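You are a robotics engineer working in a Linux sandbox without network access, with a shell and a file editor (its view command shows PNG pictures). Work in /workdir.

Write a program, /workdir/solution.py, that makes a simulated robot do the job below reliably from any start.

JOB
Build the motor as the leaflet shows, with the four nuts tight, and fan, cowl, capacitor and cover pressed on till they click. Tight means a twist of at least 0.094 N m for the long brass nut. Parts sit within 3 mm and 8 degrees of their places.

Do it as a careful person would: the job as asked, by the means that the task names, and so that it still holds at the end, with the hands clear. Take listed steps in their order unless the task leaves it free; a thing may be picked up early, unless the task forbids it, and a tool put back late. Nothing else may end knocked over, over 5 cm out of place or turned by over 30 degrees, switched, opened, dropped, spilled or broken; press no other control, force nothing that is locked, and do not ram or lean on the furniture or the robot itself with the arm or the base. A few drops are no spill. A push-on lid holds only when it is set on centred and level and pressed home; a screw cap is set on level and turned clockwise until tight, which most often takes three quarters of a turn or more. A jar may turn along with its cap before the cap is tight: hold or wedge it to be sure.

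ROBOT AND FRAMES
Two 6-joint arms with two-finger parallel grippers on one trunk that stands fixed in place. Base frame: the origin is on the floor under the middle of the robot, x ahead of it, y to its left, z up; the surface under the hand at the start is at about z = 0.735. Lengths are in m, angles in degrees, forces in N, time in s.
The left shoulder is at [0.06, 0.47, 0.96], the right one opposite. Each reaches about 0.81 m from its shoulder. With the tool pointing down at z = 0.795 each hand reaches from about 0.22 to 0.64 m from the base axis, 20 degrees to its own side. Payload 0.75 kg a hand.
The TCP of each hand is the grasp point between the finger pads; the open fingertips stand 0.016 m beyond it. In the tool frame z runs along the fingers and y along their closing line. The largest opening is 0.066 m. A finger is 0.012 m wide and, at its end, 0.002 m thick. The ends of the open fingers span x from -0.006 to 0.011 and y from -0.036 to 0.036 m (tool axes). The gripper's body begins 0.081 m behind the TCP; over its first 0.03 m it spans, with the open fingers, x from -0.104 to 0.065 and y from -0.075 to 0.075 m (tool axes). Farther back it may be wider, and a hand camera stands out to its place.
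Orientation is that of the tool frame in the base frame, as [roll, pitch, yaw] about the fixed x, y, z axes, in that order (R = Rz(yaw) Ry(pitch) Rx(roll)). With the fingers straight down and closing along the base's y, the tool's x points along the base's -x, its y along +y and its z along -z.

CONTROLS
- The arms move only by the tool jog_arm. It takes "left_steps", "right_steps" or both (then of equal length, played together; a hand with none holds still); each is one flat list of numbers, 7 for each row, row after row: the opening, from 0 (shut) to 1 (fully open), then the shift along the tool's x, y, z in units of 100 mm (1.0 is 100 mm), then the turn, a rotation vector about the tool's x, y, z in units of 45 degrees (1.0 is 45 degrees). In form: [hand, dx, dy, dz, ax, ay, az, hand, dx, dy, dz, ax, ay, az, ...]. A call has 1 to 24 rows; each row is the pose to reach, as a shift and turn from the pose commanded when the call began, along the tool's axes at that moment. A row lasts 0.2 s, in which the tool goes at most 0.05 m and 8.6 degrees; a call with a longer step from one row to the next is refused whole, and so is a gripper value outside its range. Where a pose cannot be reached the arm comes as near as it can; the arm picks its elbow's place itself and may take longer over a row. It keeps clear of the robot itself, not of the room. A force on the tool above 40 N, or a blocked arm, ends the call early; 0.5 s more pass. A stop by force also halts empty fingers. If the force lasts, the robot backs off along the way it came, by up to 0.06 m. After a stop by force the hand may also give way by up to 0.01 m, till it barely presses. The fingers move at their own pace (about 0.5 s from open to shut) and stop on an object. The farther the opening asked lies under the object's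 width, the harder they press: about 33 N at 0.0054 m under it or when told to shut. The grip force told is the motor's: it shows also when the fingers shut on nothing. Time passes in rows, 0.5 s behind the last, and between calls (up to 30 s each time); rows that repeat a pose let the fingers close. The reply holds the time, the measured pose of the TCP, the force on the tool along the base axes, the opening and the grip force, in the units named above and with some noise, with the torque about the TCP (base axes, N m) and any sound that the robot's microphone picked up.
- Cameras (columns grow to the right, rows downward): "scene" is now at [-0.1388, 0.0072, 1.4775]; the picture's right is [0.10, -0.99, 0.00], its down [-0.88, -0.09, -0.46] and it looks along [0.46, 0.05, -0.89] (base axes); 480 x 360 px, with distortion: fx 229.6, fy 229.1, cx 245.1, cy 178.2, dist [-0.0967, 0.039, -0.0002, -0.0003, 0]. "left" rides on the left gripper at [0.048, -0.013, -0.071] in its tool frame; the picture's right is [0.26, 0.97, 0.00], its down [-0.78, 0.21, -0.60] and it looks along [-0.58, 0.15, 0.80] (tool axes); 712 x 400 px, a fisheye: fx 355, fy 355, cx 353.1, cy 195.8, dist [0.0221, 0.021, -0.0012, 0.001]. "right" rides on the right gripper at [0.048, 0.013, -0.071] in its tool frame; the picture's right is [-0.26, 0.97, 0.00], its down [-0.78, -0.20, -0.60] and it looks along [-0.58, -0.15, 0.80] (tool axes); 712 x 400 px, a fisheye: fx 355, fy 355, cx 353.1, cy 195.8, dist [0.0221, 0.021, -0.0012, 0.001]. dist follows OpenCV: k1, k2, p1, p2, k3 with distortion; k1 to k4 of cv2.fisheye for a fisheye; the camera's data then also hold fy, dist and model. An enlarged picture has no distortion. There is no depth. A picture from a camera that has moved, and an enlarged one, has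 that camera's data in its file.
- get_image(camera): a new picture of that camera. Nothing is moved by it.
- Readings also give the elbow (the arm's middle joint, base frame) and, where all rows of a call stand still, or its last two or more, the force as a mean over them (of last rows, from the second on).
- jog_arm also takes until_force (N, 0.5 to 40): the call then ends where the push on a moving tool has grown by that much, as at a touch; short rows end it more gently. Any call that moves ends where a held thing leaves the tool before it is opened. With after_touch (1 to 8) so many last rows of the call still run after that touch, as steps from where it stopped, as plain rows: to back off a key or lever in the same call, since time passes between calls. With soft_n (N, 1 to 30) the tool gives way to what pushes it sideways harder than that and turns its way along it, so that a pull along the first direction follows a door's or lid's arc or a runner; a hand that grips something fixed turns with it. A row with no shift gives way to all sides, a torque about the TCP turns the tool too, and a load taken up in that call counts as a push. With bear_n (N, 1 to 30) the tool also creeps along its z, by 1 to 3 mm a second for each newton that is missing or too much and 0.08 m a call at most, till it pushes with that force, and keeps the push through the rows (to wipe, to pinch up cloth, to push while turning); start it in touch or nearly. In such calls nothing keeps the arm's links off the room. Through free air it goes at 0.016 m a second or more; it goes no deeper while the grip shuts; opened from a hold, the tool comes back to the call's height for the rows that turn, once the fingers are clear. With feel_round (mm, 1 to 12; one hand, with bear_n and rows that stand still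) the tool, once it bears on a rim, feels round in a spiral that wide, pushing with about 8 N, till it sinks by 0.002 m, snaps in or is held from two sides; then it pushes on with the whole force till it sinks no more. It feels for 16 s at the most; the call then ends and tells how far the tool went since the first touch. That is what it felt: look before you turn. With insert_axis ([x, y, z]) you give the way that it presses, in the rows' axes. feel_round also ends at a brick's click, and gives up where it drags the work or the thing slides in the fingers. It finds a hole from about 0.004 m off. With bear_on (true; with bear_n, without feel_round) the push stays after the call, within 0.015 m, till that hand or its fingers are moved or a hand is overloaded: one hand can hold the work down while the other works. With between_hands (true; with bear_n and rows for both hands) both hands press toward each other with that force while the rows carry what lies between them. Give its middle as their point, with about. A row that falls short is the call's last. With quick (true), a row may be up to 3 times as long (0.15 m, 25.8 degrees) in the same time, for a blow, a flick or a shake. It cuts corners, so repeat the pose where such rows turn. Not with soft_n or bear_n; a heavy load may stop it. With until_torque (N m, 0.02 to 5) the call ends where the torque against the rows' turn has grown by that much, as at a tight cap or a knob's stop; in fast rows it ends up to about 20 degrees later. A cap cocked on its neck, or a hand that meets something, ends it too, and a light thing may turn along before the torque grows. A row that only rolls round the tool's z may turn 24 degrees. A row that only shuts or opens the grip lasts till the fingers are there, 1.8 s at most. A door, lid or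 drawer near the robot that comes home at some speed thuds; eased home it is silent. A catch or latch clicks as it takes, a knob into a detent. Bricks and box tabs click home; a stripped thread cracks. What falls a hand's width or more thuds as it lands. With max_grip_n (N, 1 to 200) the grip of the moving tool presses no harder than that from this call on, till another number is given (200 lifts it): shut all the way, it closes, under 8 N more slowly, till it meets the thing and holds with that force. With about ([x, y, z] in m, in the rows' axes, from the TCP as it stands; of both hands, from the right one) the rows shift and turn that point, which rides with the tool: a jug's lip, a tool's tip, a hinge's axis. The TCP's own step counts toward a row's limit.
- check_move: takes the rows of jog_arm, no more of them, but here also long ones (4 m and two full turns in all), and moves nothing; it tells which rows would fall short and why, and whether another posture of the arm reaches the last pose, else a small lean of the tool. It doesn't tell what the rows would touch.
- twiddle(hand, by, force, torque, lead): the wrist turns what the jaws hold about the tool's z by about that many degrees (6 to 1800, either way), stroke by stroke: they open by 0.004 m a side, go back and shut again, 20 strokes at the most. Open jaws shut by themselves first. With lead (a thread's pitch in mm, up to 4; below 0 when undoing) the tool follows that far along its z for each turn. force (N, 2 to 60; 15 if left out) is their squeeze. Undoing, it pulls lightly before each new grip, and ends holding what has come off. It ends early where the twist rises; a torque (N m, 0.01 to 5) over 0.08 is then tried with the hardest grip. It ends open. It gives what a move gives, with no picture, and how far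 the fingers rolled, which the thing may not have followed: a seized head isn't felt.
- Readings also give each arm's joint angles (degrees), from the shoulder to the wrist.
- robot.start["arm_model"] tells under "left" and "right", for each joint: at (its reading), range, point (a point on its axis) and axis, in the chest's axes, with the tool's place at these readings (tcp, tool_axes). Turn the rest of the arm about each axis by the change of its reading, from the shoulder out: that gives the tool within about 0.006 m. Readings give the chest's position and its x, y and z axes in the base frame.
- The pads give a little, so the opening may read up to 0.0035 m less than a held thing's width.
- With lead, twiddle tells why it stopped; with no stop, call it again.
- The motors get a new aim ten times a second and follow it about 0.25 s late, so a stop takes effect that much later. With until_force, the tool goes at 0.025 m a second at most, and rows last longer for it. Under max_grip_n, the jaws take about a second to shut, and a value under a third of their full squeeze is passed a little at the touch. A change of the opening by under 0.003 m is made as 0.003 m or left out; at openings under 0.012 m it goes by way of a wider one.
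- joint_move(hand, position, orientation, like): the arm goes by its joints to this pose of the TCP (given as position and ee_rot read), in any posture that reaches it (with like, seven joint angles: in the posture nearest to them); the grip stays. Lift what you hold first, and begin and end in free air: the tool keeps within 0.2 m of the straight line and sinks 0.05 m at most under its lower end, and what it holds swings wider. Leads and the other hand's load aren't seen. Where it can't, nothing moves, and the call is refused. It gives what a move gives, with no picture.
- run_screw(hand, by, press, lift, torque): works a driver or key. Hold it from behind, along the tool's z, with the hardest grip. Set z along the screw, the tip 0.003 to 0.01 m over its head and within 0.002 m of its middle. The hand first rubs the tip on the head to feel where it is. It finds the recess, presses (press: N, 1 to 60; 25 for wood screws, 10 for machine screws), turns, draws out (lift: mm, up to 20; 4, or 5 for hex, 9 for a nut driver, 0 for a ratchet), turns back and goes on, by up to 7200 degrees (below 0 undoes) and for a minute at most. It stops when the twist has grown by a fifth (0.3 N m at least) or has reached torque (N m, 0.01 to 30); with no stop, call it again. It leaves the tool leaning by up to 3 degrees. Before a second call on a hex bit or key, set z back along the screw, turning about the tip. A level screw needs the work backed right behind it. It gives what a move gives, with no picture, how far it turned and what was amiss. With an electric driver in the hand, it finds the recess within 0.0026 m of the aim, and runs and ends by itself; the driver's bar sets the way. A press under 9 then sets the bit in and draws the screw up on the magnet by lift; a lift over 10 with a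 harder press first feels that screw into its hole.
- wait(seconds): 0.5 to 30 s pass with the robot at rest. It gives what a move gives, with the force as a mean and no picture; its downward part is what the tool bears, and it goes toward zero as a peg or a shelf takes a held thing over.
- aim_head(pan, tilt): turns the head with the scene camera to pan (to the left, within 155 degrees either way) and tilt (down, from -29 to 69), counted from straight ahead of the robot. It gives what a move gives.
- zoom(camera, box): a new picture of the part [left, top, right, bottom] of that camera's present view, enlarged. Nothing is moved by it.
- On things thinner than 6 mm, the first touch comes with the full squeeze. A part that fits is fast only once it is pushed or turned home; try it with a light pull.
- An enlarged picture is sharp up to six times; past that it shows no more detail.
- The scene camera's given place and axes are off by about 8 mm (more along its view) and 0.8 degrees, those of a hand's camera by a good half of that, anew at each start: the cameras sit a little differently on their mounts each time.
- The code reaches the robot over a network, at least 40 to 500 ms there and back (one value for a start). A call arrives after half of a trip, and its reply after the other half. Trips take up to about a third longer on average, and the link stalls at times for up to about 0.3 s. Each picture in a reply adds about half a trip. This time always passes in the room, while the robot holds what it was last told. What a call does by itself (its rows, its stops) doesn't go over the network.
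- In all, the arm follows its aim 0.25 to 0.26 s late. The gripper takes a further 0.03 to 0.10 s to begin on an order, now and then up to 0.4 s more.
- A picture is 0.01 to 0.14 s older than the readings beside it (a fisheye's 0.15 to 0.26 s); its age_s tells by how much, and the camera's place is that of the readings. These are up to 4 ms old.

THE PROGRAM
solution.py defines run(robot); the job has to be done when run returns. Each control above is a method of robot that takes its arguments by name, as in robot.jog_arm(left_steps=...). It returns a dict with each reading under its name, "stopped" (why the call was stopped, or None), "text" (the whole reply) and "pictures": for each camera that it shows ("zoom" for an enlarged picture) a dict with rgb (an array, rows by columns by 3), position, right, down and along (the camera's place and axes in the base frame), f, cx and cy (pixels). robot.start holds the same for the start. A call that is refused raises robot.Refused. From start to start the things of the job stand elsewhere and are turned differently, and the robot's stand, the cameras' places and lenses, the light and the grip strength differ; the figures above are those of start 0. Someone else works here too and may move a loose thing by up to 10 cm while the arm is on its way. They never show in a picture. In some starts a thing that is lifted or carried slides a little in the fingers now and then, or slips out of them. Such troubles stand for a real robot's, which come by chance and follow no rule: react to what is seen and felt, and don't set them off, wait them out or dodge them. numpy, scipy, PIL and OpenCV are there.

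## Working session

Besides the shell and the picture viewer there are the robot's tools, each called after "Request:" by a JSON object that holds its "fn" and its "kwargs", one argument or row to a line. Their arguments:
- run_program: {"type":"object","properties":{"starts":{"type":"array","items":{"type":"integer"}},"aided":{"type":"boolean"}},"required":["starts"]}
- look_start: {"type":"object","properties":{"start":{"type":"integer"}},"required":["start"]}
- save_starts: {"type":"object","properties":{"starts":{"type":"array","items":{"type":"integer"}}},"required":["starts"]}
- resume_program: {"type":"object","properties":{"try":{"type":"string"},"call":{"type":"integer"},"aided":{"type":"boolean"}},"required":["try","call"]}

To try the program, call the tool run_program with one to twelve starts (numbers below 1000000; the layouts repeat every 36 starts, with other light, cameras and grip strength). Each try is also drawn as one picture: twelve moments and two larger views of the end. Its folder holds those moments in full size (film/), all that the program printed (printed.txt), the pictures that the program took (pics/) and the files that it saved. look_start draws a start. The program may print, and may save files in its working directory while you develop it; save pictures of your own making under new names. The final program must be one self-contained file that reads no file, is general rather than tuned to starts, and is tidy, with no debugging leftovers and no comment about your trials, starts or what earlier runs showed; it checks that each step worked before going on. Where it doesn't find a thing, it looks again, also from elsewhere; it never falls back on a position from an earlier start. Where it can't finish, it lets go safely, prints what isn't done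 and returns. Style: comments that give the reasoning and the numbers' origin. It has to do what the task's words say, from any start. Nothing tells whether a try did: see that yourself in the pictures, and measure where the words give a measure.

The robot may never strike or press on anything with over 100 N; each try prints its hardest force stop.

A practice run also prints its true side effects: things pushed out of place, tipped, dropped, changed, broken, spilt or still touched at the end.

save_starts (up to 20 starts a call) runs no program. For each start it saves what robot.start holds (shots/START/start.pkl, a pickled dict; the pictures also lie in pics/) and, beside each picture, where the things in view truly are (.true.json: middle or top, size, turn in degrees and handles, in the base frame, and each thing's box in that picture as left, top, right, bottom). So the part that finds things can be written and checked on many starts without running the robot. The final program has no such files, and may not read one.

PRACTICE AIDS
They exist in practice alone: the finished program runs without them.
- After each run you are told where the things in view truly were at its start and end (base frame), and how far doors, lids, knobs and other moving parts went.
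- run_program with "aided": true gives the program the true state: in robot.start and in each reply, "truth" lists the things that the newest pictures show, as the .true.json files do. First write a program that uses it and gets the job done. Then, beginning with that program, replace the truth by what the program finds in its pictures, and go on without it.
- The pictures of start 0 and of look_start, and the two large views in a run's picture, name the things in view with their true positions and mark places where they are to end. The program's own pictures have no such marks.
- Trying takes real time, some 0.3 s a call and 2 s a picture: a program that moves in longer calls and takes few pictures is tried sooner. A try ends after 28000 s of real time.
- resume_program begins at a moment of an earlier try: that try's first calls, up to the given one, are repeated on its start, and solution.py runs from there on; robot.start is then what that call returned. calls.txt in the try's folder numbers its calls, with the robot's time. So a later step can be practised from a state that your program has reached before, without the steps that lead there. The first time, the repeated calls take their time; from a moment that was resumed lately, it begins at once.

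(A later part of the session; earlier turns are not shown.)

```bash
cd /workdir; sed -n 1,290p src/m5*.py
```

```text
# ---------------------------------------------------------------- room for the hand

FINGERTIP = np.array([3.6, 0, 16]) * MM  # midway between the fingers' ends, in the tool frame
# Joint ranges with a margin; the elbow and the wrist's pitch are kept off their straight, singular positions.
LIMITS = np.array([[-170, -95, 26, -165, 10, -165], [170, 70, 160, 165, 112, 165]]) * DEG


def within_limits(q):
    # With the hand rolled over, its housing meets the forearm some 32 degrees sooner.
    return q is not None and (q >= LIMITS[0]).all() and (q <= LIMITS[1]).all() and q[4] <= LIMITS[1, 4] + 32 * DEG * np.cos(q[5])


def box_points(low, high, spacing):
    axes = [np.linspace(a, b, 2 + int((b - a) / spacing)) for a, b in zip(low, high)]
    grid = np.stack(np.meshgrid(*axes, indexing="ij"), -1).reshape(-1, 3)
    return grid[((grid == low) | (grid == high)).any(1)] * MM


def finger_points():
    """Points on the finger at +y when shut: a wedge that grows toward the hand."""
    points = []
    for back in np.r_[0:20:2.5, 20:98:4]:
        grown = min(back, 68)
        x0, x1, y0, y1 = min(-3, -1.25 - 0.39 * grown), max(10.5, 8.5 + 0.24 * grown), 0.099 * grown, 2.1 + 0.437 * grown
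        xs, ys = np.linspace(x0, x1, 3 + int((x1 - x0) / 4)), np.linspace(y0, y1, 2 + int((y1 - y0) / 4))
        points += [(x, y, 16 - back) for x in xs for y in ys if x in (x0, x1) or y in (y0, y1)]
    return np.array(points) * MM


FINGER_POINTS = finger_points()
# Rail, camera and the housing opposite it, as the robot's description bounds them.
BODY_POINTS = np.vstack([box_points((-28, -75, -111), (28, 75, -81), 6), box_points((28, -23, -105), (65, 23, -68), 6),
                         box_points((-104, -24, -135), (-28, 24, -84), 10), box_points((-35, -35, -230), (35, 35, -111), 18)])


def hand_points(width):
    finger = FINGER_POINTS + [0, width / 2, 0]
    return np.vstack([finger, finger * [1, -1, 1], BODY_POINTS])


def floor_under(points, margin=3 * MM):
    on_tray = (points[..., :2] > np.array(TRAY[0]) * MM - margin) & (points[..., :2] < np.array(TRAY[1]) * MM + margin)
    return np.where(on_tray.all(-1), 0, TABLE)


class Bench:
    """What stands where."""

    def __init__(self, stand):
        self.parts = []
        self.base = np.eye(4)  # the motor base's pose; it creeps on the tray while it is worked on
        self.ceiling = TABLE  # during a search, anything may stand anywhere up to this height
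        # The robot's own platform overhangs the near edge (the robot keeps 15 mm off it); the leaflet stands behind.
        self.fixed = [(BASE, self.base), (FIXTURES, np.eye(4)), (Shape().prism(rectangle(300, 900, 0, (-107, 0)), 770, 848), stand),
                      (Shape().prism(rectangle(50, 500, 0, (50, 0)), -20, 400), pose([0.25, 0, 0], rot_y(12 * DEG)))]

    def solids(self, but=()):
        return [(BASE, self.base)] + [(p.kind.shape, p.pose) for p in self.parts if p not in but]

    def loose(self, kind=None):
        return [p for p in self.parts if not p.fitted and kind in (None, p.kind)]

    def missing(self, kind):
        return KIT[kind] - sum(part.kind is kind for part in self.parts)

    def motor(self, but=()):
        """The base with all that is fitted, as one shape in the bench frame."""
        shape = Shape().add(BASE, self.base)
        for part in self.parts:
            if part.fitted and part not in but:
                shape.add(part.kind.shape, part.pose)
        return shape

    def shift_motor(self, X):
        self.base[:] = X @ self.base
        for part in self.parts:
            if part.fitted:
                part.pose = X @ part.pose

    def room(self, points, but=(), floor=True):
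        """The least distance from points to anything on the bench; 30 mm stands for any more."""
        gap = min(30 * MM, (points[:, 2] - np.maximum(floor_under(points), self.ceiling)).min() if floor else np.inf)
        low = points[points[:, 2] < 0.2]
        for shape, T in self.fixed:
            gap = min(gap, shape.distance(apply(inverse(T), low), gap).min(initial=gap))
        for part in self.parts:
            if part not in but:
                near = low[np.linalg.norm(low - part.middle, axis=1) < part.kind.size + gap]
                if len(near):
                    gap = min(gap, part.kind.shape.distance(apply(inverse(part.pose), near), gap).min())
        return gap


# ---------------------------------------------------------------- choosing grasps

def azimuth(arm, point):
    way = point - apply(arm.geometry.foot, SHOULDER[arm.side])
    return np.arctan2(way[1], way[0])


def rest_joints(side):
    """The hand drawn back to its own side, above everything and out of the head camera's way."""
    return joints_for(side, pose(SHOULDER[side] + [0.28, 0, 0.10], tool_axes(0, 0)))


def lies(T):
    return tilt_of(T) > 60 * DEG


class Grasp:
    """The tool's pose in a part's frame, with the pads' distance when shut on it and when open.

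    `twist` turns the part's frame as it rests into its frame as it is held.
    """

    def __init__(self, kind, heading, lean, width, ahead, height, twist=np.eye(4), cost=0.0):
        R = tool_axes(heading, lean)
        if kind.flat:  # a leaning finger touches with its lower corner, so that little of it reaches below the grip
            self.pad = FINGERTIP + [4.4 * MM * min(1, lean / (25 * DEG)), 0, 0]
        else:  # square to a round part's axis, the fingertips have to pass its widest place
            self.pad = FINGERTIP - UP * (4 if width < 40 * MM else 1.5) * MM * np.clip((abs(np.sin(lean)) - 0.75) / 0.2, 0, 1)
        self.tool = pose(rot_z(heading) @ [ahead, 0, height] - R @ self.pad, R)
        self.heading, self.lean, self.width, self.height, self.twist, self.cost = heading, lean, width, height, twist, cost
        self.style = (lean, width, ahead, height)
        self.wide = min(Arm.JAWS, width + (6 if kind is FAN else 12) * MM)
        self.loose = min(Arm.JAWS, width + 5 * MM)


class Tamp(Grasp):
    """The fingertips, `width` apart, on a part's top. When they lean, they touch it with their lowest corners."""

    def __init__(self, kind, lean, width):
        super().__init__(kind, 0, lean, width, 0, kind.height)
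        self.pad = FINGERTIP + [6.5 * MM * min(1, lean / (8 * DEG)), 0, 0]
        self.tool[:3, 3] = kind.height * UP - self.tool[:3, :3] @ self.pad
        self.loose = width


def grasps(kind, T, makeshift):
    """The grasps that come at a part at T from above: the usual ones, or else makeshifts for a part in a bad place."""
    holds, heights, twists = kind.holds, [kind.grip], [np.eye(4)]
    leans = np.arange(0, 61 if tilt_of(T) < 5 * DEG else 91, 2.5 if makeshift else 5)
    if lies(T):
        leans = np.arange(-150, 151, 5 if makeshift else 10)
        if kind is not ROTOR:  # held near its middle, it does not swing
            heights = [0.65 * kind.height, 0.5 * kind.height][:1 + makeshift]
        if kind is NUT:  # it lies on a flat, so it is taken across the corners; and either end may be the top
            holds, twists = [(30, 14.9, 0)], [np.eye(4), pose([0, 0, kind.height], rot_x(np.pi))]
    elif kind is NUT and T[2, 3] < TABLE / 2 and makeshift:  # on the table it may stand close to the tray's edge
        heights = [15 * MM]
    elif T[2, 3] < 4 * MM:  # off its holder, a thin ring cannot be reached under
        heights = [max(kind.grip, 0.4 * MM)]
    if makeshift and not lies(T):
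        if kind in (COVER, NUT):  # the jaws square it up as they shut
            twists = [pose(R=rot_z(angle * DEG)) for angle in (-20, -10, 0, 10, 20)]
        elif not kind.fold or kind is SHIELD:  # friction holds it by a chord on the near side, up to 10 degrees off
            holds = [(None, width * np.cos(angle), -width / 2 * np.sin(angle)) for _, width, _ in holds for angle in np.array([0, 5, 10]) * DEG]
    for (heading, width, ahead), lean, twist in itertools.product(holds, leans * DEG, twists):
        for turn in (np.arange(0, 360, 7.5 if heading is None else 360 / kind.fold) + (heading or 0)) * DEG:
            up = T[2, :3] @ twist[:3, :3] @ tool_axes(turn, lean)
            if up[2] < -0.45 and abs(up[1]) < (0.15 if lies(T) else 0.45):
                cost = (max(np.arccos(min(-up[2], 1)), 0 if lies(T) else lean) / (30 * DEG)) ** 2
                cost += makeshift * (1 + (3 * abs(yaw_of(twist)) if twist[2, 2] > 0 else 0) + (30 * -ahead / width if heading is None else 0))
                yield from (Grasp(kind, turn, lean, width * MM, ahead * MM, height, twist, cost) for height in heights)


def backed(T, by):
    return shifted(T, -by * T[:3, 2])


def strain(arm, poses):
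    """How awkward the postures for these tool poses are; infinite if one cannot be reached."""
    worst = 0.0
    for T in poses:
        q = arm.geometry.joints(T)
        if not within_limits(q):
            return np.inf
        # The hand follows its command badly near the shoulder's stop, with a nearly straight elbow or wrist, and
        # with a much rolled forearm.
        _, shoulder, elbow, roll, pitch, spin = q / DEG
        worst = max(worst, max(0, shoulder - 67) / 2 + max(0, 52 - elbow) / 11 + max(0, 34 - elbow) / 6
                    + max(0, 30 - pitch) / 12 + (roll / 70) ** 2 + (spin / 160) ** 2)
    return worst


def can_lift(arm, q, weight):
    """The shoulder's motor is at its limit when gravity pulls the joint 2.5 degrees from its command."""
    return q is not None and (not weight or arm.sag(q, weight)[1] < 2.45 * DEG)


def crowding(gap, enough, least):
    return np.inf if gap < least else 6 * max(0, 1 - gap / enough) ** 2


LOOK_FROM = 45 * MM  # how far the open hand stands back from a part to look at it


def approach(bench, arm, part, T, grasp):
    """The cost of getting the open hand round a part to T, and whether it has to come straight down for that."""
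    hand = hand_points(grasp.wide)
    at_grasp = apply(T, hand)
    # The finger's points lie 2 mm outside its true corners, so they may seem to touch the floor.
    if ((at_grasp[:, 2] - floor_under(at_grasp)).min() < (-2 if part.kind.flat else 0.5 - 2.5 * np.sin(tilt_of(T))) * MM
            or part.kind.shape.distance(apply(grasp.tool, hand)).min() < 1.5 * MM):
        return np.inf, False

    def cramp(poses):
        return max(crowding(bench.room(apply(X, hand), [part], floor=False), 10 * MM, 2.5 * MM) + strain(arm, [X]) for X in poses)

    there = cramp([T, shifted(T, 15 * MM * UP)])
    if there == np.inf:
        return there, False
    return min((max(there, cramp([backed(T, LOOK_FROM / 2), backed(T, LOOK_FROM)])), False),
               (max(there, cramp([shifted(T, 30 * MM * UP)])) + 2.5, True))


def way_out(bench, arm, part, T, grasp):
    """The shortest level shift after which a part taken with the tool at T can be raised, or None.

    A heavy part far out has to be drawn nearer first, and one beside the robot's platform away from it.
    """
    points = np.vstack([hand_points(grasp.width)[::2], apply(inverse(grasp.tool), part.kind.hull)])

    def clear(shifts):
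        return all(bench.room(apply(shifted(T, shift), points), [part], floor=False) > 2 * MM for shift in shifts)

    for far in np.arange(0, 201, 20) * MM:
        for turn in np.array([180, 160, 200, 135, 225, 90, 270, 45, 315, 0] if far else [0]) * DEG:
            shift = rot_z(azimuth(arm, T[:3, 3]) + turn) @ [far, 0, 0]
            q = arm.geometry.joints(shifted(T, shift + 25 * MM * UP))
            if (within_limits(q) and can_lift(arm, q, part.kind.weight)
                    and clear(shift * gone / far + 15 * MM * UP for gone in np.arange(20 * MM, far + MM, 10 * MM))
                    and clear(shift + height * MM * UP for height in (40, 70, 100))):
                return shift
    return None


def place_crowding(bench, part, grasp, poses, rise):
    hand = hand_points(grasp.loose)
    gap = 30 * MM
    # The fingertips may end just above what the part sits on, so the test begins a little higher.
    for T, height in itertools.product(poses, np.linspace(3.5 * MM, rise, 2 + int(rise / (20 * MM)))):
        gap = min(gap, bench.room(apply(shifted(T, height * UP), hand), [part]))
        if gap < 1 * MM:
            break
    return crowding(gap, 5 * MM, 1 * MM)


class Goal:
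    """A place for a part on `site`, with the heights (mm) of its foot: clear of everything, first able to touch,
    where it is let go, and home.

    `caught`: once below this it cannot go astray. `slack`: how far above home it may stay. `fold`: the symmetry of
    the fit, as for a Kind. `tamps`: the openings (mm) with which fingertips can press on the part. `clicks`: it is
    a push fit. `onto`: the goal of a part that it goes over, and that may lean.
    """

    def __init__(self, site, kind, at, clear, entry, release, home, caught=None, slack=1.2, fold=0, tamps=(), clicks=False, onto=None):
        self.site, self.kind, self.at, self.fold = site, kind, np.array(at) * MM, fold
        self.clear, self.entry, self.release, self.home = clear * MM, entry * MM, release * MM, home * MM
        self.caught, self.slack = (max(entry - 2.5, release + 2) if caught is None else caught) * MM, slack * MM
        self.tamps, self.clicks, self.onto = tamps, clicks, onto
        self.part, self.plan = None, None  # the part that has been let go here, and how
        self.seen = None  # its pose on the site when last seen
        self.seated = self.stuck = False

    def pose(self, z, R=np.eye(3)):
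        return self.site @ set_down(self.kind, R, self.at, z)

    def attitudes(self, grasp):
        """The ways in which the part may be turned here, each with a cost."""
        if self.fold and not isinstance(grasp, Tamp):
            return [(0.0, rot_z(yaw * DEG)) for yaw in np.arange(0, 360, 360 / self.fold)]
        return [(0.0, rot_z(yaw * DEG - grasp.heading)) for yaw in np.arange(0, 360, 7.5)]

    def prospect(self, R):
        """What is still to be done for a part that is left here."""
        return 0.0


class Spot(Goal):
    """A free place on the tray where a part is set down, to be taken up again with a better grip.

    `outlook` gives the cost of going on from a resting pose.
    """

    def __init__(self, kind, at, lying, outlook):
        super().__init__(np.eye(4), kind, at / MM, 25, 0, 0, 0)
        self.lying, self.outlook, self.known = lying, outlook, {}
```

```bash
cd /workdir; sed -n 290,560p src/m5*.py
```

```text
    def attitudes(self, grasp):
        # Let go at up to 0.6 of the angle at which it would tip over, a part rocks back upright.
        most = min(0.6 * np.arctan(min(self.kind.radius, 30 * MM) / (self.kind.height / 2)), 30 * DEG) * (self.kind is not NUT)
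        tips = [(0, np.pi / 2), (0, -np.pi / 2)] if self.lying else [(3 * share ** 2, share * most) for share in {0, 0.5, 1} if most or not share]
        hinge = unit(grasp.tool[:3, 1] * [1, 1, 0])
        return [(cost, rot_z(yaw - grasp.heading) @ rot(hinge * tip)) for cost, tip in tips
                for yaw in np.arange(0, 360, 30 if self.lying else 15) * DEG]

    def rest(self, R):
        """The pose in which the part ends when let go in the attitude R."""
        return self.pose(0, on_side(self.kind, np.arctan2(R[1, 2], R[0, 2])) if self.lying else rot_z(yaw_of(R)))

    def prospect(self, R):
        key = round(np.arctan2(R[1, 2], R[0, 2]) / (30 * DEG)) % 12 if self.lying else 0
            self.known[key] = self.outlook(self.rest(R))


class Plan:
    """A way to move a part: it is taken (`from_above`, or along the fingers), drawn out by `drag` and left at `goal`
    in the attitude R."""

    def __init__(self, cost, part=None, goal=None, arm=None, grasp=None, R=None, from_above=False, drag=None):
        self.cost, self.part, self.goal, self.arm, self.grasp, self.R = cost, part, goal, arm, grasp, R
        self.from_above, self.drag = from_above, drag

    def __bool__(self):
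        return bool(self.cost < np.inf)

    def tool(self, z, turn=0.0):
        """The tool's pose with the part at the height z, turned clockwise by `turn`."""
        return self.goal.pose(z, rot_z(-turn) @ self.R) @ self.grasp.tool


def cheapest(plans):
    return min(plans, key=lambda plan: plan.cost, default=Plan(np.inf))


def plan_placing(bench, arm, part, grasp, goal, heights=None, sweep=0.0):
    """The best way to have a part at a goal, given how it is held: at these heights, and turned by up to `sweep`."""
    options, heights = [], heights or [goal.release]
    for cost, R in goal.attitudes(grasp):
        there = [goal.pose(z, rot_z(-turn) @ R) @ grasp.tool for turn in sorted({0, sweep / 2, sweep}) for z in heights]
        above = goal.pose(goal.clear, R) @ grasp.tool
        cost += 2 * strain(arm, there + [above])
        if cost < np.inf:
            options.append((cost + 3 * (not can_lift(arm, arm.geometry.joints(above), part.kind.weight)), R, there))
    best = Plan(np.inf)
    for cost, R, there in sorted(options, key=lambda option: option[0]):
        if cost >= best.cost:
            break
        cost += place_crowding(bench, part, grasp, there, goal.clear - heights[0])
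        if cost < best.cost:
            best = cheapest([best, Plan(cost + goal.prospect(R), part, goal, arm, grasp, R)])
    return best


def plan_touch(bench, arms, goal, grasp_at, heights, sweep=0.0):
    """The best way to get at the part that has been left at a goal; `grasp_at` gives the grasp for a lean."""
    best = Plan(np.inf)
    for lean, arm in itertools.product(np.arange(0, 61, 5) * DEG, arms):
        cost = (lean / (30 * DEG)) ** 2
        if cost < best.cost:
            plan = plan_placing(bench, arm, goal.part, grasp_at(lean), goal, heights, sweep)
            plan.cost += cost
            best = cheapest([best, plan])
    return best


def plan_move(bench, arms, part, start, goal, makeshift=False):
    """The best way to take a part from the pose `start` to a goal in one go."""
    options, placings, best = [], {}, Plan(np.inf)
    for grasp in grasps(part.kind, start, makeshift):
        T = start @ grasp.twist @ grasp.tool
        options += [(grasp.cost + strain(arm, [T]), arm, grasp, T) for arm in arms]
    for least, arm, grasp, T in sorted(options, key=lambda option: option[0]):
        # Grasps that differ only by a turn which the goal allows are set down alike.
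        key = (arm, grasp.style, round(grasp.heading / DEG, 1) % (360 / goal.fold) if goal.fold else 0)
        if least + (placings[key].cost if key in placings else 0) >= best.cost:
            continue
        cost, from_above = approach(bench, arm, part, T, grasp)
        if cost + grasp.cost >= best.cost:
            continue
        if key not in placings:
            placings[key] = plan_placing(bench, arm, part, grasp, goal)
        placing = placings[key]
        cost += grasp.cost + placing.cost
        drag = way_out(bench, arm, part, T, grasp) if cost < best.cost else None
        if drag is not None:
            R = placing.R @ rot_z(placing.grasp.heading - grasp.heading)
            best = cheapest([best, Plan(cost + np.linalg.norm(drag) / (60 * MM), part, goal, arm, grasp, R, from_above, drag)])
    return best


def free_spots(bench, part, arms):
    """Places on the tray with room for a part and a leaning hand: the best near each arm, and the best for both."""
    grid = np.array([(x, y, 15) for x in range(-130, 121, 20) for y in range(-380, 381, 20)]) * MM
    room = np.min([shape.distance(apply(inverse(T), grid), 0.2) for shape, T in bench.solids([part]) + bench.fixed[1:3]], axis=0)
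    room = np.minimum(room, np.minimum(grid[:, :2] - np.array(TRAY[0]) * MM, np.array(TRAY[1]) * MM - grid[:, :2]).min(1) + 15 * MM)
    # A hand that points down is at ease about 0.42 m from its shoulder.
    unease = [((np.linalg.norm((grid - apply(arm.geometry.foot, SHOULDER[arm.side]))[:, :2], axis=1) - 0.42) / 0.1) ** 2 for arm in arms]
    tight = np.where(room > part.kind.size + 20 * MM, (np.maximum(0, part.kind.size + 70 * MM - room) / (20 * MM)) ** 2, np.inf)
    picks = {np.argmin(tight + cost) for cost in unease + [np.max(unease, axis=0)]}
    return [grid[k, :2] for k in picks if tight[k] < np.inf]


def plan_via_spot(bench, arms, part, goal, plan_to):
    """The best of the plans that `plan_to` gives for free spots, counting what then remains to reach the goal."""
    def onward(T):
        return 3 + (plan_move(bench, arms, part, T, goal).cost if goal else 0)

    def standing(at):
        return Spot(part.kind, at, False, onward)

    def lying(at):
        def outlook(T):
            cost = onward(T)
            return cost if cost < np.inf or not stands else 3 + plan_move(bench, arms, part, T, standing(at)).cost
        return Spot(part.kind, at, True, outlook)

    spots, stands = free_spots(bench, part, arms), part.kind is not ROTOR  # the rotor cannot stand on its tip
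    best = cheapest(plan_to(standing(at)) for at in spots if stands)
    for at in spots:
        if part.kind.lies and not best:
            best = plan_to(lying(at))
    return best


def plan_part(bench, arms, part, goal, good_enough):
    """The first move that brings a part to a goal: straight there if that is easy, else by way of a free spot."""
    best = Plan(np.inf)
    for makeshift in (False, True):
        def plan_to(target):
            return plan_move(bench, arms, part, part.pose, target, makeshift)

        if goal and best.cost > good_enough:
            best = cheapest([best, plan_to(goal)])
        if best.cost > good_enough:
            staged = plan_via_spot(bench, arms, part, goal, plan_to)
            best = staged if staged.cost < best.cost - 1 else best
        good_enough += 6
    return best


def plan_job(bench, arms, parts, goal):
    """The first move toward getting one of the parts to a goal, be it to clear a neighbour out of the way."""
    best = cheapest(plan_move(bench, arms, part, part.pose, goal) for part in parts)
    for part in parts:
        if best.cost > 12:
            best = cheapest([best, plan_part(bench, arms, part, goal, 12)])
    for part, other in itertools.product(parts, bench.loose()):
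        if not best and other is not part and np.linalg.norm(other.middle - part.middle) < 0.15:
            bench.parts.remove(other)
            helps = plan_part(bench, arms, part, goal, 30)
            bench.parts.append(other)
            if helps:
                best = plan_part(bench, arms, other, None, 12)
    return best


# ---------------------------------------------------------------- ways through the air

def drawn_in(arm, T):
    """Joint angles for T, or for the nearest pose toward the shoulder to which the arm can lift its load."""
    toward = rot_z(azimuth(arm, T[:3, 3])) @ [1, 0, 0]
    for back in np.arange(0, 200, 10) * MM:
        q = arm.geometry.joints(shifted(T, -back * toward))
        if can_lift(arm, q, arm.load.kind.weight if arm.load else 0) and q[2] > LIMITS[0, 2]:
            return q
    return None


def route(bench, arm, goal, points, but=()):
    """Joint angles to swing through, so that `points` (tool frame) get to `goal` well clear of everything."""
    start, tool = arm.q, arm.geometry.tool
    ends = [apply(tool(q), points) for q in (start, goal)]
    ends_room = [bench.room(P, but) for P in ends]

    def spare(a, b):
        moved = np.linalg.norm(apply(tool(a), points) - apply(tool(b), points), axis=1).max()
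        least = np.inf
        for q in np.linspace(a, b, 3 + int(moved / (12 * MM)))[1:-1]:
            P = apply(tool(q), points)
            # In a fast swing the hand strays by 15 mm; near the ends it is slow, and may be as near as the ends are.
            needed = min(15 * MM, *(room - 1 * MM + 0.15 * np.linalg.norm(P - end, axis=1).max() for room, end in zip(ends_room, ends)))
            least = min(least, bench.room(P, but) - needed)
            if least < -10 * MM:
                break
        return least

    def raised(q, lowest, height):
        return drawn_in(arm, shifted(tool(q), (height - lowest) * UP)) if height > lowest + 10 * MM else None

    lows = [P[:, 2].min() for P in ends]
    best = (-np.inf, None)
    for height in (0, 60 * MM, 110 * MM, 160 * MM, 200 * MM):
        vias = [raised(q, low, height) for q, low in zip((start, goal), lows)]
        path = [start] + [q for q in vias if q is not None] + [goal]
        room = min(spare(a, b) for a, b in zip(path, path[1:]))
        if room >= 0:
            return path[1:]
        best = max(best, (room, path[1:]), key=lambda option: option[0])
    if best[0] < -6 * MM:
        raise Trouble(f"no clear way for the {arm.side} hand")
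    return best[1]


# ---------------------------------------------------------------- places to look from

def arm_points(arm, q=None):
    """A thinned-out cloud of an arm's hand and forearm."""
    q = arm.q if q is None else q
    tool = arm.geometry.tool(q)
    wrist = apply(tool, [0, 0, -WRIST_TO_TCP])
    back = -rot_z(q[0]) @ rot_y(q[1] + q[2]) @ UP * FOREARM
    return np.vstack([apply(tool, hand_points(arm.JAWS)[::12]), wrist + np.linspace(0, 1, 12)[:, None] * back])


def apart(A, B):
    return np.sqrt(((A[:, None] - B) ** 2).sum(-1).min())


def viewpoint(bench, arm, part, blockers=(), keep_off=None, beside=None):
    """Joint angles from which the hand camera sees a part well, or None.

    `keep_off`: points to stay away from. `beside`: another eye, from whose line of sight this one is to differ.
    """
    middle, options, hand = part.middle, [], hand_points(arm.JAWS)[::2]
    toward = azimuth(arm, middle)
    blockers = [(shape, inverse(T)) for shape, T in [*bench.solids([part]), *blockers]]
    for turn, steep, far in itertools.product(np.arange(-75, 76, 15) * DEG, np.arange(20, 71, 10) * DEG, (0.15, 0.19, 0.24, 0.31)):
        sight = rot_z(toward + turn) @ [np.sin(steep), 0, -np.cos(steep)]
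        eye = middle - sight * (far + part.kind.size)
        postures = []
        for off_axis in np.array([18, 30, 42]) * DEG:  # the camera sees between the fingers from 5 to 60 degrees
            R = tool_axes(toward + turn, steep - off_axis)
            T = pose(eye - R @ arm.eye[:3, 3], R)
            postures.append((strain(arm, [T]), off_axis, T))
        cost, _, T = min(postures, key=lambda posture: posture[:2])
        if cost < np.inf:
            cost = 0.4 * cost + 8 * far + np.abs(arm.geometry.joints(T) - arm.q).max() / 4
            if beside is not None:
                cost += 4 * (sight @ unit(middle - beside)) ** 2
            options.append((cost, T, eye))
    best = (np.inf, None)
    for cost, T, eye in sorted(options, key=lambda option: option[0]):
        if cost >= best[0]:
            break
        local = apply(inverse(part.pose), eye)
        P = part.kind.shape.outline(local)[0]
        P = apply(part.pose, P[~part.kind.shape.hides(P, local, 0.1 * MM)])
        hidden = np.any([shape.hides(apply(back, P), apply(back, eye), -0.5 * MM) for shape, back in blockers], axis=0)
        cost += 6 * hidden.mean()
        if cost < best[0] and bench.room(apply(T, hand)) > 20 * MM:
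            q = arm.geometry.joints(T)
            if keep_off is None or apart(arm_points(arm, q), keep_off) > 55 * MM:
                best = (cost, q)
    return best[1]
```

```bash
cd /workdir; cat src/m6*.py src/m7*.py
```

```text
# ---------------------------------------------------------------- finding loose parts

def spread(across, up, tilt, turn):
    return np.array([across * MM, across * MM, up * MM, tilt * DEG, tilt * DEG, turn * DEG])


def turns(kind, step):
    """Turns about its axis that cover all looks of a part, `step` metres apart at its rim."""
    period = 2 * np.pi / kind.fold if kind.fold else 0
    return np.linspace(0, period, 1 + int(period * kind.radius / step), endpoint=False)


def set_down(kind, R, at, level):
    """The pose in which a part, turned by R, has its middle over `at` and its lowest point at `level`."""
    middle = R @ kind.middle
    return pose([at[0] - middle[0], at[1] - middle[1], level - (kind.hull @ R[2]).min() * (R[2, 2] < 0.999)], R)


def on_side(kind, heading):
    """Lying with its top toward `heading`; a hexagon lies on a flat."""
    return rot_z(heading) @ rot_y(np.pi / 2) @ rot_z(np.pi / 2)


def resting_poses(kind, view, pixel, reach, lying):
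    """The ways in which a part seen within `reach` metres of a pixel may rest there."""
    attitudes = ([on_side(kind, a * DEG) for a in range(0, 180 if kind is NUT else 360, 10)] if lying
                 else [rot_z(a) for a in turns(kind, 4 * MM)])
    poses = []
    for level, margin in ((0, reach), (TABLE, -reach)):
        at = view.on_level(pixel, level + (kind.radius if lying else kind.height / 2))[0]
        if floor_under(at, margin) == level:
            poses += [set_down(kind, R, at, level) for R in attitudes]
    # A wide part that stands over the tray's edge tips outward till its rim meets the table.
    at = view.on_level(pixel, TABLE / 3 + kind.height / 2)[0]
    beyond = np.r_[at[:2] - np.array(TRAY[1]) * MM, np.array(TRAY[0]) * MM - at[:2]]
    if not lying and kind.radius > 20 * MM and -reach < beyond.max() < kind.size + reach:
        hinge = rot_z(beyond.argmax() * np.pi / 2) @ [0, 1, 0]
        for tilt, R in itertools.product(np.array([14, 22, 30]) * DEG, attitudes):
            R = rot(hinge * tilt) @ R
            poses.append(set_down(kind, R, at, TABLE))
    return poses


def leans(T):
    return 5 * DEG < tilt_of(T) < 60 * DEG


def rests(kind, T):
    """Could a part stay at T: not in the tray, and not hanging beside it?"""
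    hull = apply(T, kind.hull)
    if (hull[:, 2] - floor_under(hull, -3 * MM)).min() < (-6 if leans(T) else -3) * MM:
        return False
    return hull[:, 2].min() < TABLE + 4 * MM or floor_under(apply(T, kind.middle), 4 * MM) == 0


def slid_to_table(view, kind, T):
    sight = T[:3, 3] - view.camera[:3, 3]
    return shifted(T, sight * (TABLE + 1 * MM - apply(T, kind.hull)[:, 2].min()) / sight[2])


def refine(view, kind, T, reaches):
    """Fit a resting part to one view: only a leaning one may change its tilt and height."""
    if leans(T):
        doubt = spread(4, 3, 6, 8)
    else:
        doubt = spread(4, 0.3, 0.4, 8)
    if not kind.fold and tilt_of(T) < 60 * DEG:
        doubt[5] = 1e-4
    return fit([(view, kind.shape)], T, doubt, reaches)


def likeness(view, kind, wood):
    """0 to 1 for each pixel: has it the colour of this kind of part?"""
    light = 2 * np.log(view.smooth(1.5)) - wood
    red, blue, tolerance, _ = kind.colour
    like = np.exp(-((light[..., 0] - light[..., 1] - red) ** 2 + (light[..., 2] - light[..., 1] - blue) ** 2) / (2 * tolerance ** 2))
    return like * (light[..., 1] < -0.5) if kind.colour is BLACK else like


def pixel_grid(view, step=4):
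    height, width = view.rgb.shape[:2]
    return np.stack(np.meshgrid(np.arange(step // 2, width, step), np.arange(step // 2, height, step)), -1)


def judge(view, kind, T, wood):
    """0 to 1: how well a view bears out the edges and the colour of a part at T."""
    P, uv, normal = view.outline(kind.shape, T)
    eye = apply(inverse(T), view.camera[:3, 3])
    if not rests(kind, T) or len(P) < 0.3 * (~kind.shape.hides(kind.shape.outline(eye)[0], eye, 0.1 * MM)).sum():
        return 0.0
    scale = view.pixels_per_metre(P.mean(0))
    pixels = np.random.default_rng(0).uniform(uv.min(0) - 8 * MM * scale, uv.max(0) + 8 * MM * scale, (800, 2))
    pixels = pixels[view.contains(pixels) & ~view.blocked(view.on_level(pixels, P[:, 2].mean()))]
    behind, like = apply(inverse(T), view.on_level(pixels, 2 * TABLE)), sample(likeness(view, kind, wood), pixels)
    inside, around = kind.shape.hides(behind, eye, 0.3 * MM), ~kind.shape.hides(behind, eye, -2.5 * MM)
    # The colour has to end where the part ends: the leaflet, too, is grey and full of edges.
    contrast = like[inside].sum() / max(inside.sum(), 1) - 2 * np.percentile(np.r_[like[around], 0], 70)
    return view.edge_fit(uv, normal, 1.0).mean() * np.clip(contrast / kind.colour[3], 0, 1)


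def slide(view, kind, guesses, reach, grain):
    """The guessed poses, each slid to where it fits a view best; the best first."""
    slid = [seek(view, kind.shape, [T], reach, grain) for T in guesses]
    return [T for T, _ in sorted(slid, key=lambda found: -found[1])]


def examine(view, kind, guesses, reach, wood):
    """The pose near the guessed ones that a view bears out best, as its score and the pose."""
    slid = [T for T in slide(view, kind, guesses, reach, np.clip(kind.size / 15, 0.7 * MM, 2 * MM)) if leans(T) or rests(kind, T)]
    fitted = [refine(view, kind, T, np.array([2.5, 2, 1.5, 1, 1]) * MM)[0] for T in slid[:6]]
    fitted = [slid_to_table(view, kind, T) if leans(T) else T for T in fitted]
    return max([(judge(view, kind, T, wood), T) for T in fitted], key=lambda found: found[0], default=(0, None))


class Search:
    """A search for the parts whose places are unknown, in views of one camera. Those that are found join the bench."""

    def __init__(self, bench, views):
        self.bench, self.views = bench, views
        self.floors, self.free, wood, anything = [], [], [], []
        for view in views:
            view.blockers += bench.solids() + bench.fixed[1:]
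            grid = pixel_grid(view).reshape(-1, 2)
            floor = view.on_level(grid, 0)
            self.floors.append(floor)
            self.free.append(~view.blocked(floor, -2.5 * MM) & (floor_under(floor, 0.14) == 0) & (floor[:, 0] > TABLE_FRONT))
            view.blockers.append((TRAY_SHAPE, np.eye(4)))
            anything.append(view.tone[grid[:, 1], grid[:, 0]])
            wood.append(anything[-1][self.free[-1] & (floor_under(floor) == 0)])
        self.wood = 2 * np.log(np.median(np.vstack(wood if sum(map(len, wood)) > 30 else anything), axis=0))

    def seeds(self, kind):
        """The best-seen patches of the kind's colour, as views and pixels."""
        found = []
        for view, floor, clear in zip(self.views, self.floors, self.free):
            grid = pixel_grid(view)
            if clear.any():
                radius = min(kind.size, 1.3 * kind.radius) * view.pixels_per_metre(np.median(floor[clear], axis=0)) / 4
                like = likeness(view, kind, self.wood)[grid[..., 1], grid[..., 0]] * clear.reshape(grid.shape[:2])
                mass = cv2.GaussianBlur(like.astype(np.float32), (0, 0), 0.6 * radius, borderType=cv2.BORDER_CONSTANT)
                mass -= cv2.GaussianBlur(like.astype(np.float32), (0, 0), 2 * radius)
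                for row, column in np.argwhere((mass == cv2.dilate(mass, np.ones((5, 5)))) & (mass > kind.colour[3] / 5)):
                    aside = np.abs(grid[row, column] / view.rgb.shape[1::-1] - 0.5).max()
                    found.append((mass[row, column] * (1 - aside), view, grid[row, column]))
        kept = []
        for _, view, pixel in sorted(found, key=lambda seed: -seed[0]):
            at = view.on_level(pixel, kind.height / 2)[0]
            if all(np.linalg.norm(at - other) > max(kind.size, 15 * MM) for *_, other in kept):
                kept.append((view, pixel, at))
        return [seed[:2] for seed in kept[:self.bench.missing(kind) + 5]]

    def at_seed(self, kind, view, pixel):
        reach = max(9 * MM, 0.6 * kind.size)
        found = examine(view, kind, resting_poses(kind, view, pixel, reach, False), reach, self.wood)
        if kind.lies and found[0] < 0.55:
            score, T = examine(view, kind, resting_poses(kind, view, pixel, reach, True), reach, self.wood)
            found = (score - 0.05, T) if score - 0.05 > found[0] else found
        return found

    def confirm(self, part):
        """The score of a part where it is believed to be; its pose changes only if that is clearly off."""
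        score, T = max([examine(view, part.kind, [part.pose], 5 * MM, self.wood) for view in self.views
                        if view.contains(view.project(part.middle))[0]], key=lambda found: found[0], default=(0, None))
        if score > 0.25 and np.linalg.norm(apply(T, part.kind.middle) - part.middle) > 3 * MM:
            part.pose = T
        return score

    def admit(self, part):
        if self.bench.missing(part.kind) and self.bench.room(part.middle[None], floor=False) > 0:
            self.bench.parts.append(part)
            back = inverse(part.pose)
            for view, floor, free in zip(self.views, self.floors, self.free):
                view.blockers.append((part.kind.shape, part.pose))
                free &= ~part.kind.shape.hides(apply(back, floor), apply(back, view.camera[:3, 3]), -2.5 * MM)

    def run(self, believed, enough):
        """Admit what scores `enough`, or a little less where it was believed to be; returns the doubtful finds."""
        hints = []
        # Big parts come before small ones, as what has been found explains its patch of colour.
        for kind in KIT:
            for part in believed:
                if part.kind is kind:
                    part.score = self.confirm(part)
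                    self.admit(part) if part.score > enough - 0.12 else hints.append(part)
            finds = [self.at_seed(kind, *seed) for seed in self.seeds(kind)] if self.bench.missing(kind) else []
            for score, T in sorted(finds, key=lambda found: -found[0]):
                if score > 0.15:
                    part = Part(kind, T)
                    part.score = score  # DEV
                    self.admit(part) if score > enough else hints.append(part)
        return hints
# ---------------------------------------------------------------- setting up

TRAY_HEIGHT = 0.735 - TABLE  # in the robot's frame, on a table as high as the robot's description says


class Head:
    """The head camera. It finds the motor base, and so its own place in the bench frame."""

    def __init__(self, link):
        self.link = link
        for pan, tilt, x, y in ((0, 52, 0.47, 0), (15, 50, 0.45, 0.2), (-15, 50, 0.45, -0.2), (0, 42, 0.6, 0)):
            link.call("aim_head", pan=pan, tilt=tilt)
            link.call("wait", seconds=0.5)
            self.lens, self.to_bench = View(link.picture("scene")), np.eye(4)
            if self.find_motor(np.array([x, y, TRAY_HEIGHT])):
                return
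        raise Trouble("the motor base is not in sight")

    def zoom(self, at, half):
        """An enlarged picture about a point, of `half` pixels of the plain picture to each side."""
        self.lens.camera = self.to_bench @ self.lens.given
        middle = np.clip(self.lens.project(at)[0], half, np.array(self.lens.rgb.shape[1::-1]) - half)
        view = View(self.link.picture("scene", [*(middle - half), *(middle + half)]))
        view.camera = self.to_bench @ view.given
        return view

    def views(self):
        """The tray and the table round it, in eight pictures that are enlarged as far as they stay sharp."""
        return [self.zoom(np.array([x, y, 10]) * MM, 40) for x in (-100, 110) for y in (-360, -120, 120, 360)]

    def find_motor(self, near):
        view = self.zoom(near, 62)
        guesses = [pose(near + [x, y, 0], rot_z(turn * DEG)) for x in (-0.07, 0.07) for y in (-0.12, 0, 0.12) for turn in (-4, 0, 4)]
        T, _ = seek(view, BASE, guesses, 0.1, 2 * MM)
        T, _ = fit([(view, BASE)], T, spread(10, 3, 0.5, 3), np.array([4, 3, 2, 1.5, 1]) * MM)
        self.to_bench = inverse(T)
        # The tray is nine times as wide as the base, so it fixes the camera's errors much better.
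        kit = Shape().add(BASE, np.eye(4)).add(TRAY_SHAPE, np.eye(4))
        for kind, at in NESTS:
            kit.add(kind.shape, pose(np.array(at) * MM))
        X, agree = fit([(view, kit) for view in self.views()], np.eye(4), spread(20, 20, 1.5, 2),
                       np.array([12, 8, 6, 4, 3, 2, 1.5, 1, 0.8]) * MM)
        print("head %.2f" % agree)  # DEV
        self.to_bench = inverse(T @ X)
        return agree > 0.55

    @property
    def stand(self):
        """The robot's base frame in the bench frame, to about 25 mm. Any tilt of the tray is the camera's own."""
        T, eye = inverse(self.to_bench), self.lens.given[:3, 3]
        level = rot(np.cross(T[:3, 2], UP))
        return inverse(pose(eye + level @ (T[:3, 3] - eye), rot_z(yaw_of(level @ T[:3, :3]))))


def fix_on_base(arm, view, doubt):
    """Improve the arm's geometry from a view of the motor base, which may lie `doubt` metres beside where it should."""
    sight = unit(-view.camera[:3, 3])
    guesses = [pose(sight * depth * doubt, rot(sight * roll * doubt))
               for depth in (-0.3, 0, 0.3) for roll in np.linspace(-4, 4, 3 + 2 * int(doubt / (10 * MM)))]
    T, _ = seek(view, BASE, guesses, doubt, 2 * MM, level=False)
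    T, agree = fit([(view, BASE)], T, np.repeat([30 * MM, 5 * DEG], 3), np.array([6, 5, 4, 3, 2, 1.5, 1, 0.7, 0.5]) * MM)
    print("cal", arm.side, round(agree, 2), d6(difference(T, np.eye(4))))  # DEV
    if agree > 0.68:
        arm.geometry.add_fix(view.q, inverse(T) @ view.tool)


def calibrate(arm, stand):
    """Measure how the camera sits on the hand; then look at the motor base from postures that differ in every joint."""
    rest = rest_joints(arm.side)
    if not arm.find_fingers():
        arm.swing(rest + [0, 0, 0, 0, -25 * DEG, 0], hold=2)  # before another background
        if not arm.find_fingers():
            raise Trouble(f"the {arm.side} hand's camera does not make out the fingers")
    arm.geometry = Geometry(arm.side, stand)
    toward, fixes = azimuth(arm, np.zeros(3)), arm.geometry.fixes
    for turn, lean, sight in ((0, 15, 38), (0, 38, 52), (-45, 25, 42), (45, 25, 42), (20, 0, 45), (-20, 8, 22),
                              (30, 40, 52), (-30, 40, 52), (0, 0, 30), (0, 25, 45), (-15, 15, 35)):
        R = tool_axes(toward + turn * DEG, lean * DEG)
        # The fingertips stay 45 mm above the rods, and more while it is not known where they are. The camera sees
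        # the flange at `sight` degrees from straight down.
        tip = (ROD_TOP + (45 if fixes else 70)) * MM * UP
        eye = tip + R @ (arm.eye[:3, 3] - FINGERTIP)
        back = rot_z(toward + turn * DEG) @ [-(eye[2] - FLANGE_TOP * MM) * np.tan(sight * DEG), 0, 0]
        T = pose(tip - R @ FINGERTIP + back - eye * [1, 1, 0], R)
        options = [arm.geometry.joints(shifted(T, rot_z(toward) @ [-nearer * MM, 0, 0])) for nearer in range(0, 90, 10)]
        options = [q for q in options if within_limits(q)]
        if options and len(fixes) < 6:
            arm.swing(options[0], hold=2)
            fix_on_base(arm, arm.look(50 * MM * UP, 0.25 if fixes else 0.32), (55, 20, 15, 10)[min(len(fixes), 3)] * MM)
    arm.swing(rest)
    if len(fixes) < 4:
        raise Trouble(f"the {arm.side} hand's camera does not make out the motor base")
```

```bash
cd /workdir; cat src/m8*.py; cat tmp/goals.py
```

```text
# ---------------------------------------------------------------- handling parts

FINE = np.array([2, 1.5, 1, 0.7, 0.5, 0.4]) * MM  # how far edges are sought, round by round


class Fitter:
    """Both arms at the bench."""

    def __init__(self, link, arms, bench):
        self.link, self.arms, self.bench = link, arms, bench

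    def other(self, arm):
        return self.arms[1] if arm is self.arms[0] else self.arms[0]

    def move(self, arm, q):
        points, but = hand_points(arm.width), []
        if arm.load:
            points, but = np.vstack([points, apply(arm.held, arm.load.kind.hull)]), [arm.load]
        vias = route(self.bench, arm, q, points, but)
        for via in vias:
            arm.swing(via, hold=2 * (via is vias[-1]))

    def park(self, arm):
        if np.abs(arm.q - rest_joints(arm.side)).max() > 5 * DEG:
            self.move(arm, rest_joints(arm.side))
        if not arm.load and arm.opening < 1:
            arm.set_jaws(arm.JAWS)

    def view(self, arm, part, margin=12 * MM):
        """An enlarged picture of a part, with all that may hide it."""
        view = arm.look(part.middle, 2 * (np.hypot(part.kind.radius, part.kind.height / 2) + margin))
        other = self.other(arm)
        view.blockers += self.bench.solids([part]) + [(finger_solids(other.width), other.tool)]
        self.link.robot.note("view", camera=view.camera, tool=view.tool, width=arm.width, kind=part.kind.name, T=part.pose)  # DEV
        return view

    def align(self, view, part):
        """Correct a view's camera by what it shows of the motor."""
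        blockers = view.blockers
        motor = [BASE] + [p.kind.shape for p in self.bench.parts if p.fitted]
        view.blockers = [b for b in blockers if not any(b[0] is shape for shape in motor)] + [(part.kind.shape, part.pose)]
        X, agree = fit([(view, self.bench.motor())], np.eye(4), spread(0.6, 0.6, 0.12, 0.12), FINE[1:])
        view.blockers = blockers
        print("    align %.2f" % agree, (apply(X, part.middle) - part.middle) / MM)  # DEV
        if agree > 0.5:
            view.camera = inverse(X) @ view.camera

    def measure(self, part, views, doubt, guesses=None):
        """Refine a part's pose on views; returns the share of its edges that are seen where they should be."""
        before, doubt = part.pose, np.r_[doubt[:5], doubt[5] if part.kind.fold else 1e-4]
        items = [(view, part.kind.shape) for view in views]
        part.pose, agree = max((fit(items, T, doubt, FINE) for T in guesses or [before]), key=lambda found: found[1])
        print("   measure %.2f" % agree, d6(difference(part.pose, before)), "at", part.pose[:3, 3] / MM, "tilt %.1f" % (tilt_of(part.pose) / DEG))  # DEV
        self.link.robot.note("measure", cameras=[v.camera for v in views], kind=part.kind.name, T=part.pose, agree=agree)  # DEV
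        return agree

    def locate(self, arm, part):
        view = self.view(arm, part, 25 * MM)
        turns = np.linspace(-0.5, 0.5, 12, endpoint=False) * 2 * np.pi / part.kind.fold if part.kind.fold else [0]
        part.pose, score = seek(view, part.kind.shape, [part.pose @ pose(R=rot_z(a)) for a in turns], 12 * MM, 0.6 * MM)
        return self.measure(part, [view], spread(3, 0.3, 0.3, 10))

    def take(self, part, plan):
        arm, grasp = plan.arm, plan.grasp
        self.park(self.other(arm))
        arm.set_jaws(arm.JAWS)
        self.move(arm, arm.geometry.joints(backed(part.pose @ grasp.tool, LOOK_FROM)))
        if self.locate(arm, part) < 0.45:
            raise Trouble(f"the {part.kind.name} is not where it was")
        T = part.pose @ grasp.tool
        arm.set_jaws(grasp.wide)
        arm.close_in(T, grasp.pad, -T[:3, 2], 1.1 * MM, depth_counts=1)
        print("   at grasp", d6(difference(inverse(T) @ arm.tool, np.eye(4))))  # DEV
        arm.set_jaws(0, max_grip_n=part.kind.squeeze)
        print("   width %.1f force %.1f" % (arm.width / MM, arm.reading("finger_force")))  # DEV
        if abs(arm.width - grasp.width) > 4 * MM:
            raise Trouble(f"the fingers missed the {part.kind.name}")
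        held = inverse(arm.tool) @ part.pose
        arm.load, arm.held = part, shifted(held, [0, -apply(held, [0, 0, part.kind.grip])[1], 0])
        arm.glide(shifted(arm.tool, (40 if part.kind is ROTOR else 20) * MM * UP), 6 * MM)

    def watch(self, arm, part):
        """Bring the free hand's camera to where it sees a part from another side; returns the arms that see it."""
        other = self.other(arm)
        q = viewpoint(self.bench, other, part, [(finger_solids(arm.width), arm.tool)], arm_points(arm), (arm.tool @ arm.eye)[:3, 3])
        if q is not None:
            self.move(other, q)
        return [arm] if q is None else [arm, other]

    def views_at_motor(self, part, eyes):
        views = [self.view(eye, part, max(12 * MM, 32 * MM - part.kind.radius)) for eye in eyes]
        for view in views:
            self.align(view, part)
        return views

    def sight_load(self, arm, eyes):
        """Measure how the load sits in the fingers."""
        part = arm.load
        part.pose = arm.tool @ arm.held
        views = self.views_at_motor(part, eyes)
        slid = [seek(view, part.kind.shape, [part.pose], 7 * MM, 0.6 * MM, level=False)[0] for view in views]
        agree = self.measure(part, views, spread(1.5, 1.5, 2, 2), [part.pose] + slid)
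        arm.held = inverse(arm.tool) @ part.pose
        return agree

    def bring(self, plan, goal):
        """Carry the load to above its place; returns the arms that have it in view."""
        arm, part = plan.arm, plan.arm.load
        self.move(arm, arm.geometry.joints(goal.pose(goal.clear, plan.yaw) @ inverse(arm.held)))
        if goal.clear > goal.entry + 30 * MM:
            arm.glide(goal.pose(goal.entry + 28 * MM, plan.yaw) @ inverse(arm.held), 8 * MM)
        part.pose = arm.tool @ arm.held
        return self.watch(arm, part)

    def sink(self, arm, T, floor):
        """Go straight down from T, where a fine approach has ended, till the load's foot is at height `floor` or it
        is held up; returns how high above `floor` it ends."""
        foot = arm.held[:3, 3]
        top = now = apply(arm.tool, foot)[2]
        gone, free = 0.0, arm.borne
        while now - floor > 0.6 * MM:
            # The arm gives about 1 mm for 1.7 N, so 6 mm at a time cannot build up much force unnoticed.
            step = np.clip(now - floor + 0.5 * MM, 2 * MM, 6 * MM)
            arm.run_along(T, -UP, np.linspace(gone, gone + step, 4) / MM)
            gone, before, now = gone + step, now, apply(arm.tool, foot)[2]
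            print("    sink", apply(arm.tool, foot) / MM, "short %.1f" % ((gone - top + now) / MM), arm.reading("contact_force"))  # DEV
            free = min(free, arm.borne)
            if before - now > 0.6 * step:
                top = now + gone
            elif gone - (top - now) > (3 if arm.borne > free + 4 else 6.5) * MM:
                break
        return now - floor

    def insert(self, plan, goal, eyes):
        """Lower the load into its place, as far as it goes without force."""
        arm = plan.arm
        self.sight_load(arm, eyes)
        for attempt in range(5):
            T = goal.pose(goal.entry + 2.5 * MM, plan.yaw) @ inverse(arm.held)
            arm.close_in(T, arm.held[:3, 3])
            self.sight_load(arm, eyes)
            if np.linalg.norm(arm.load.pose[:2, 3] - goal.at) > (0.9 + 0.15 * attempt) * MM:
                continue
            left = self.sink(arm, T, goal.release)
            if left < 2 * MM or getattr(goal, "explore", False):
                return
            arm.glide(goal.pose(goal.entry + 28 * MM, plan.yaw) @ inverse(arm.held), 6 * MM)
            self.sight_load(arm, eyes)
        raise Trouble(f"the {goal.kind.name} does not go in")

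    def press(self, arm, point, most):
        """Press down harder and harder, up to `most` newtons or a click; returns whether it clicked."""
        force = 6.0
        for _ in range(9):
            arm.bear(point, force)
            print("    press %.0f" % force, apply(arm.tool, point) / MM, arm.reading("contact_force"))  # DEV
            if "click" in self.link.readings["text"] or arm.borne > most - 2:
                break
            force += np.clip(most - arm.borne, 2, 6)
        clicked = "click" in self.link.readings["text"]
        arm.bear(point, 0)
        return clicked

    def let_go(self, arm, grasp, rise):
        arm.load = None
        arm.set_jaws(grasp.loose)
        self.link.call("wait", seconds=0.5)
        arm.glide(shifted(arm.tool, rise * UP), 6 * MM, hold=1)

    def above_home(self, part, goal, eyes):
        """How far a part that has been let go stands above its place, in metres; None if it is not seen there."""
        yaw = yaw_of(part.pose)
        part.pose = goal.pose(goal.home, yaw)
        heights = np.arange(goal.home, max(goal.entry, goal.release) + 2 * MM, 2.5 * MM)[:8]
        agree = self.measure(part, self.views_at_motor(part, eyes), spread(0.6, 2, 3, 3), [goal.pose(z, yaw) for z in heights])
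        return part.pose[2, 3] - goal.home + part.kind.radius * max(0, tilt_of(part.pose) - 2 * DEG) if agree > 0.45 else None

    def tamp(self, plan, goal, part, most):
        """Press on a part's top with the fingertips."""
        arm, grasp = plan.arm, plan.grasp
        corner = FINGERTIP + [6.5 * MM * min(1, grasp.lean / (8 * DEG)), 0, 0]
        R = rot_z(plan.yaw) @ grasp.tool[:3, :3]
        T = pose([*goal.at, part.pose[2, 3] + part.kind.height + 3 * MM] - R @ corner, R)
        arm.set_jaws(goal.tamp * MM)
        arm.close_in(T, corner, within=0.9 * MM)
        arm.run_along(T, -UP, (0, 2, 4, 5))
        clicked = self.press(arm, corner, most)
        arm.glide(shifted(arm.tool, 22 * MM * UP), 6 * MM, hold=1)
        arm.set_jaws(grasp.loose)
        return clicked

    def stroke(self, plan, goal, z, fresh):
        """Turn the nut whose foot is at height z by one flat, after a new grip unless the grip is `fresh`."""
        arm, grasp = plan.arm, plan.grasp
        path = arm.postures([goal.pose(z, plan.yaw - turn) @ grasp.tool for turn in np.linspace(0, goal.sweep, 9)])
        aims, openings = [], []
        if not fresh:
            back = arm.aims_for(path[-2::-1], path[-1])
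            aims = [arm.aim] + back + back[-1:] * 2
            openings = [(grasp.width + 8 * MM) / arm.JAWS] * (len(aims) - 1) + [0]
        forth = arm.aims_for(path[1:], path[0])
        stopped = arm.send(aims + forth, openings + [0] * len(forth))
        lag = difference(forward(arm.side, path[-1]), forward(arm.side, arm.q))
        print("    stroke t %.0f w %.1f f %.0f" % (self.link.readings["time_s"], arm.width / MM, arm.reading("finger_force")), d6(lag), "roll %.2f" % ((path[-1] - arm.q)[5] / DEG), arm.reading("contact_force"), arm.reading("ft_torque"), stopped or "")  # DEV
def leaflet(site):
    rods = [corner[:2] for corner in rectangle(ROD, ROD, 0)]
    return [Goal(site, SPRING, (0, 0), 147, 53, 55, 41.9), Goal(site, BEARING, (0, 0), 147, 51.2, 48, 43.3, tamps=[15]),
            Goal(site, STATOR, (0, 0), 147, 46.75, 41.65, 41.65), Goal(site, ROTOR, (0, 0), 147, 59, 17.3, 17.3),
            Goal(site, BEARING, (0, 0), 172, 144, 103.3, 103.3), Goal(site, SHIELD, (0, 0), 165, 135, 103.6, 103.6, fold=4),
            *[Goal(site, WASHER, rod, 160, 131.9, 134, 119.5) for rod in rods],
            *[Goal(site, NUT, rods[k], 160, 131.9, 127.6, 121.65) for k in (0,2,1,3)],
            Goal(site, SLINGER, (0, 0), 172, 143.5, 127.4, 127.4), Goal(site, FAN, (0, 0), 172, 143.5, 138, 133.2),
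            Goal(site, COWL, (0, 0), 172, 147, 121, 119.65), Goal(site, COVER, BOX, 64, 34, 33, 27.6, fold=2), Goal(site, CAPACITOR, CUP, 58, 27.85, 13, 7.8)]
```

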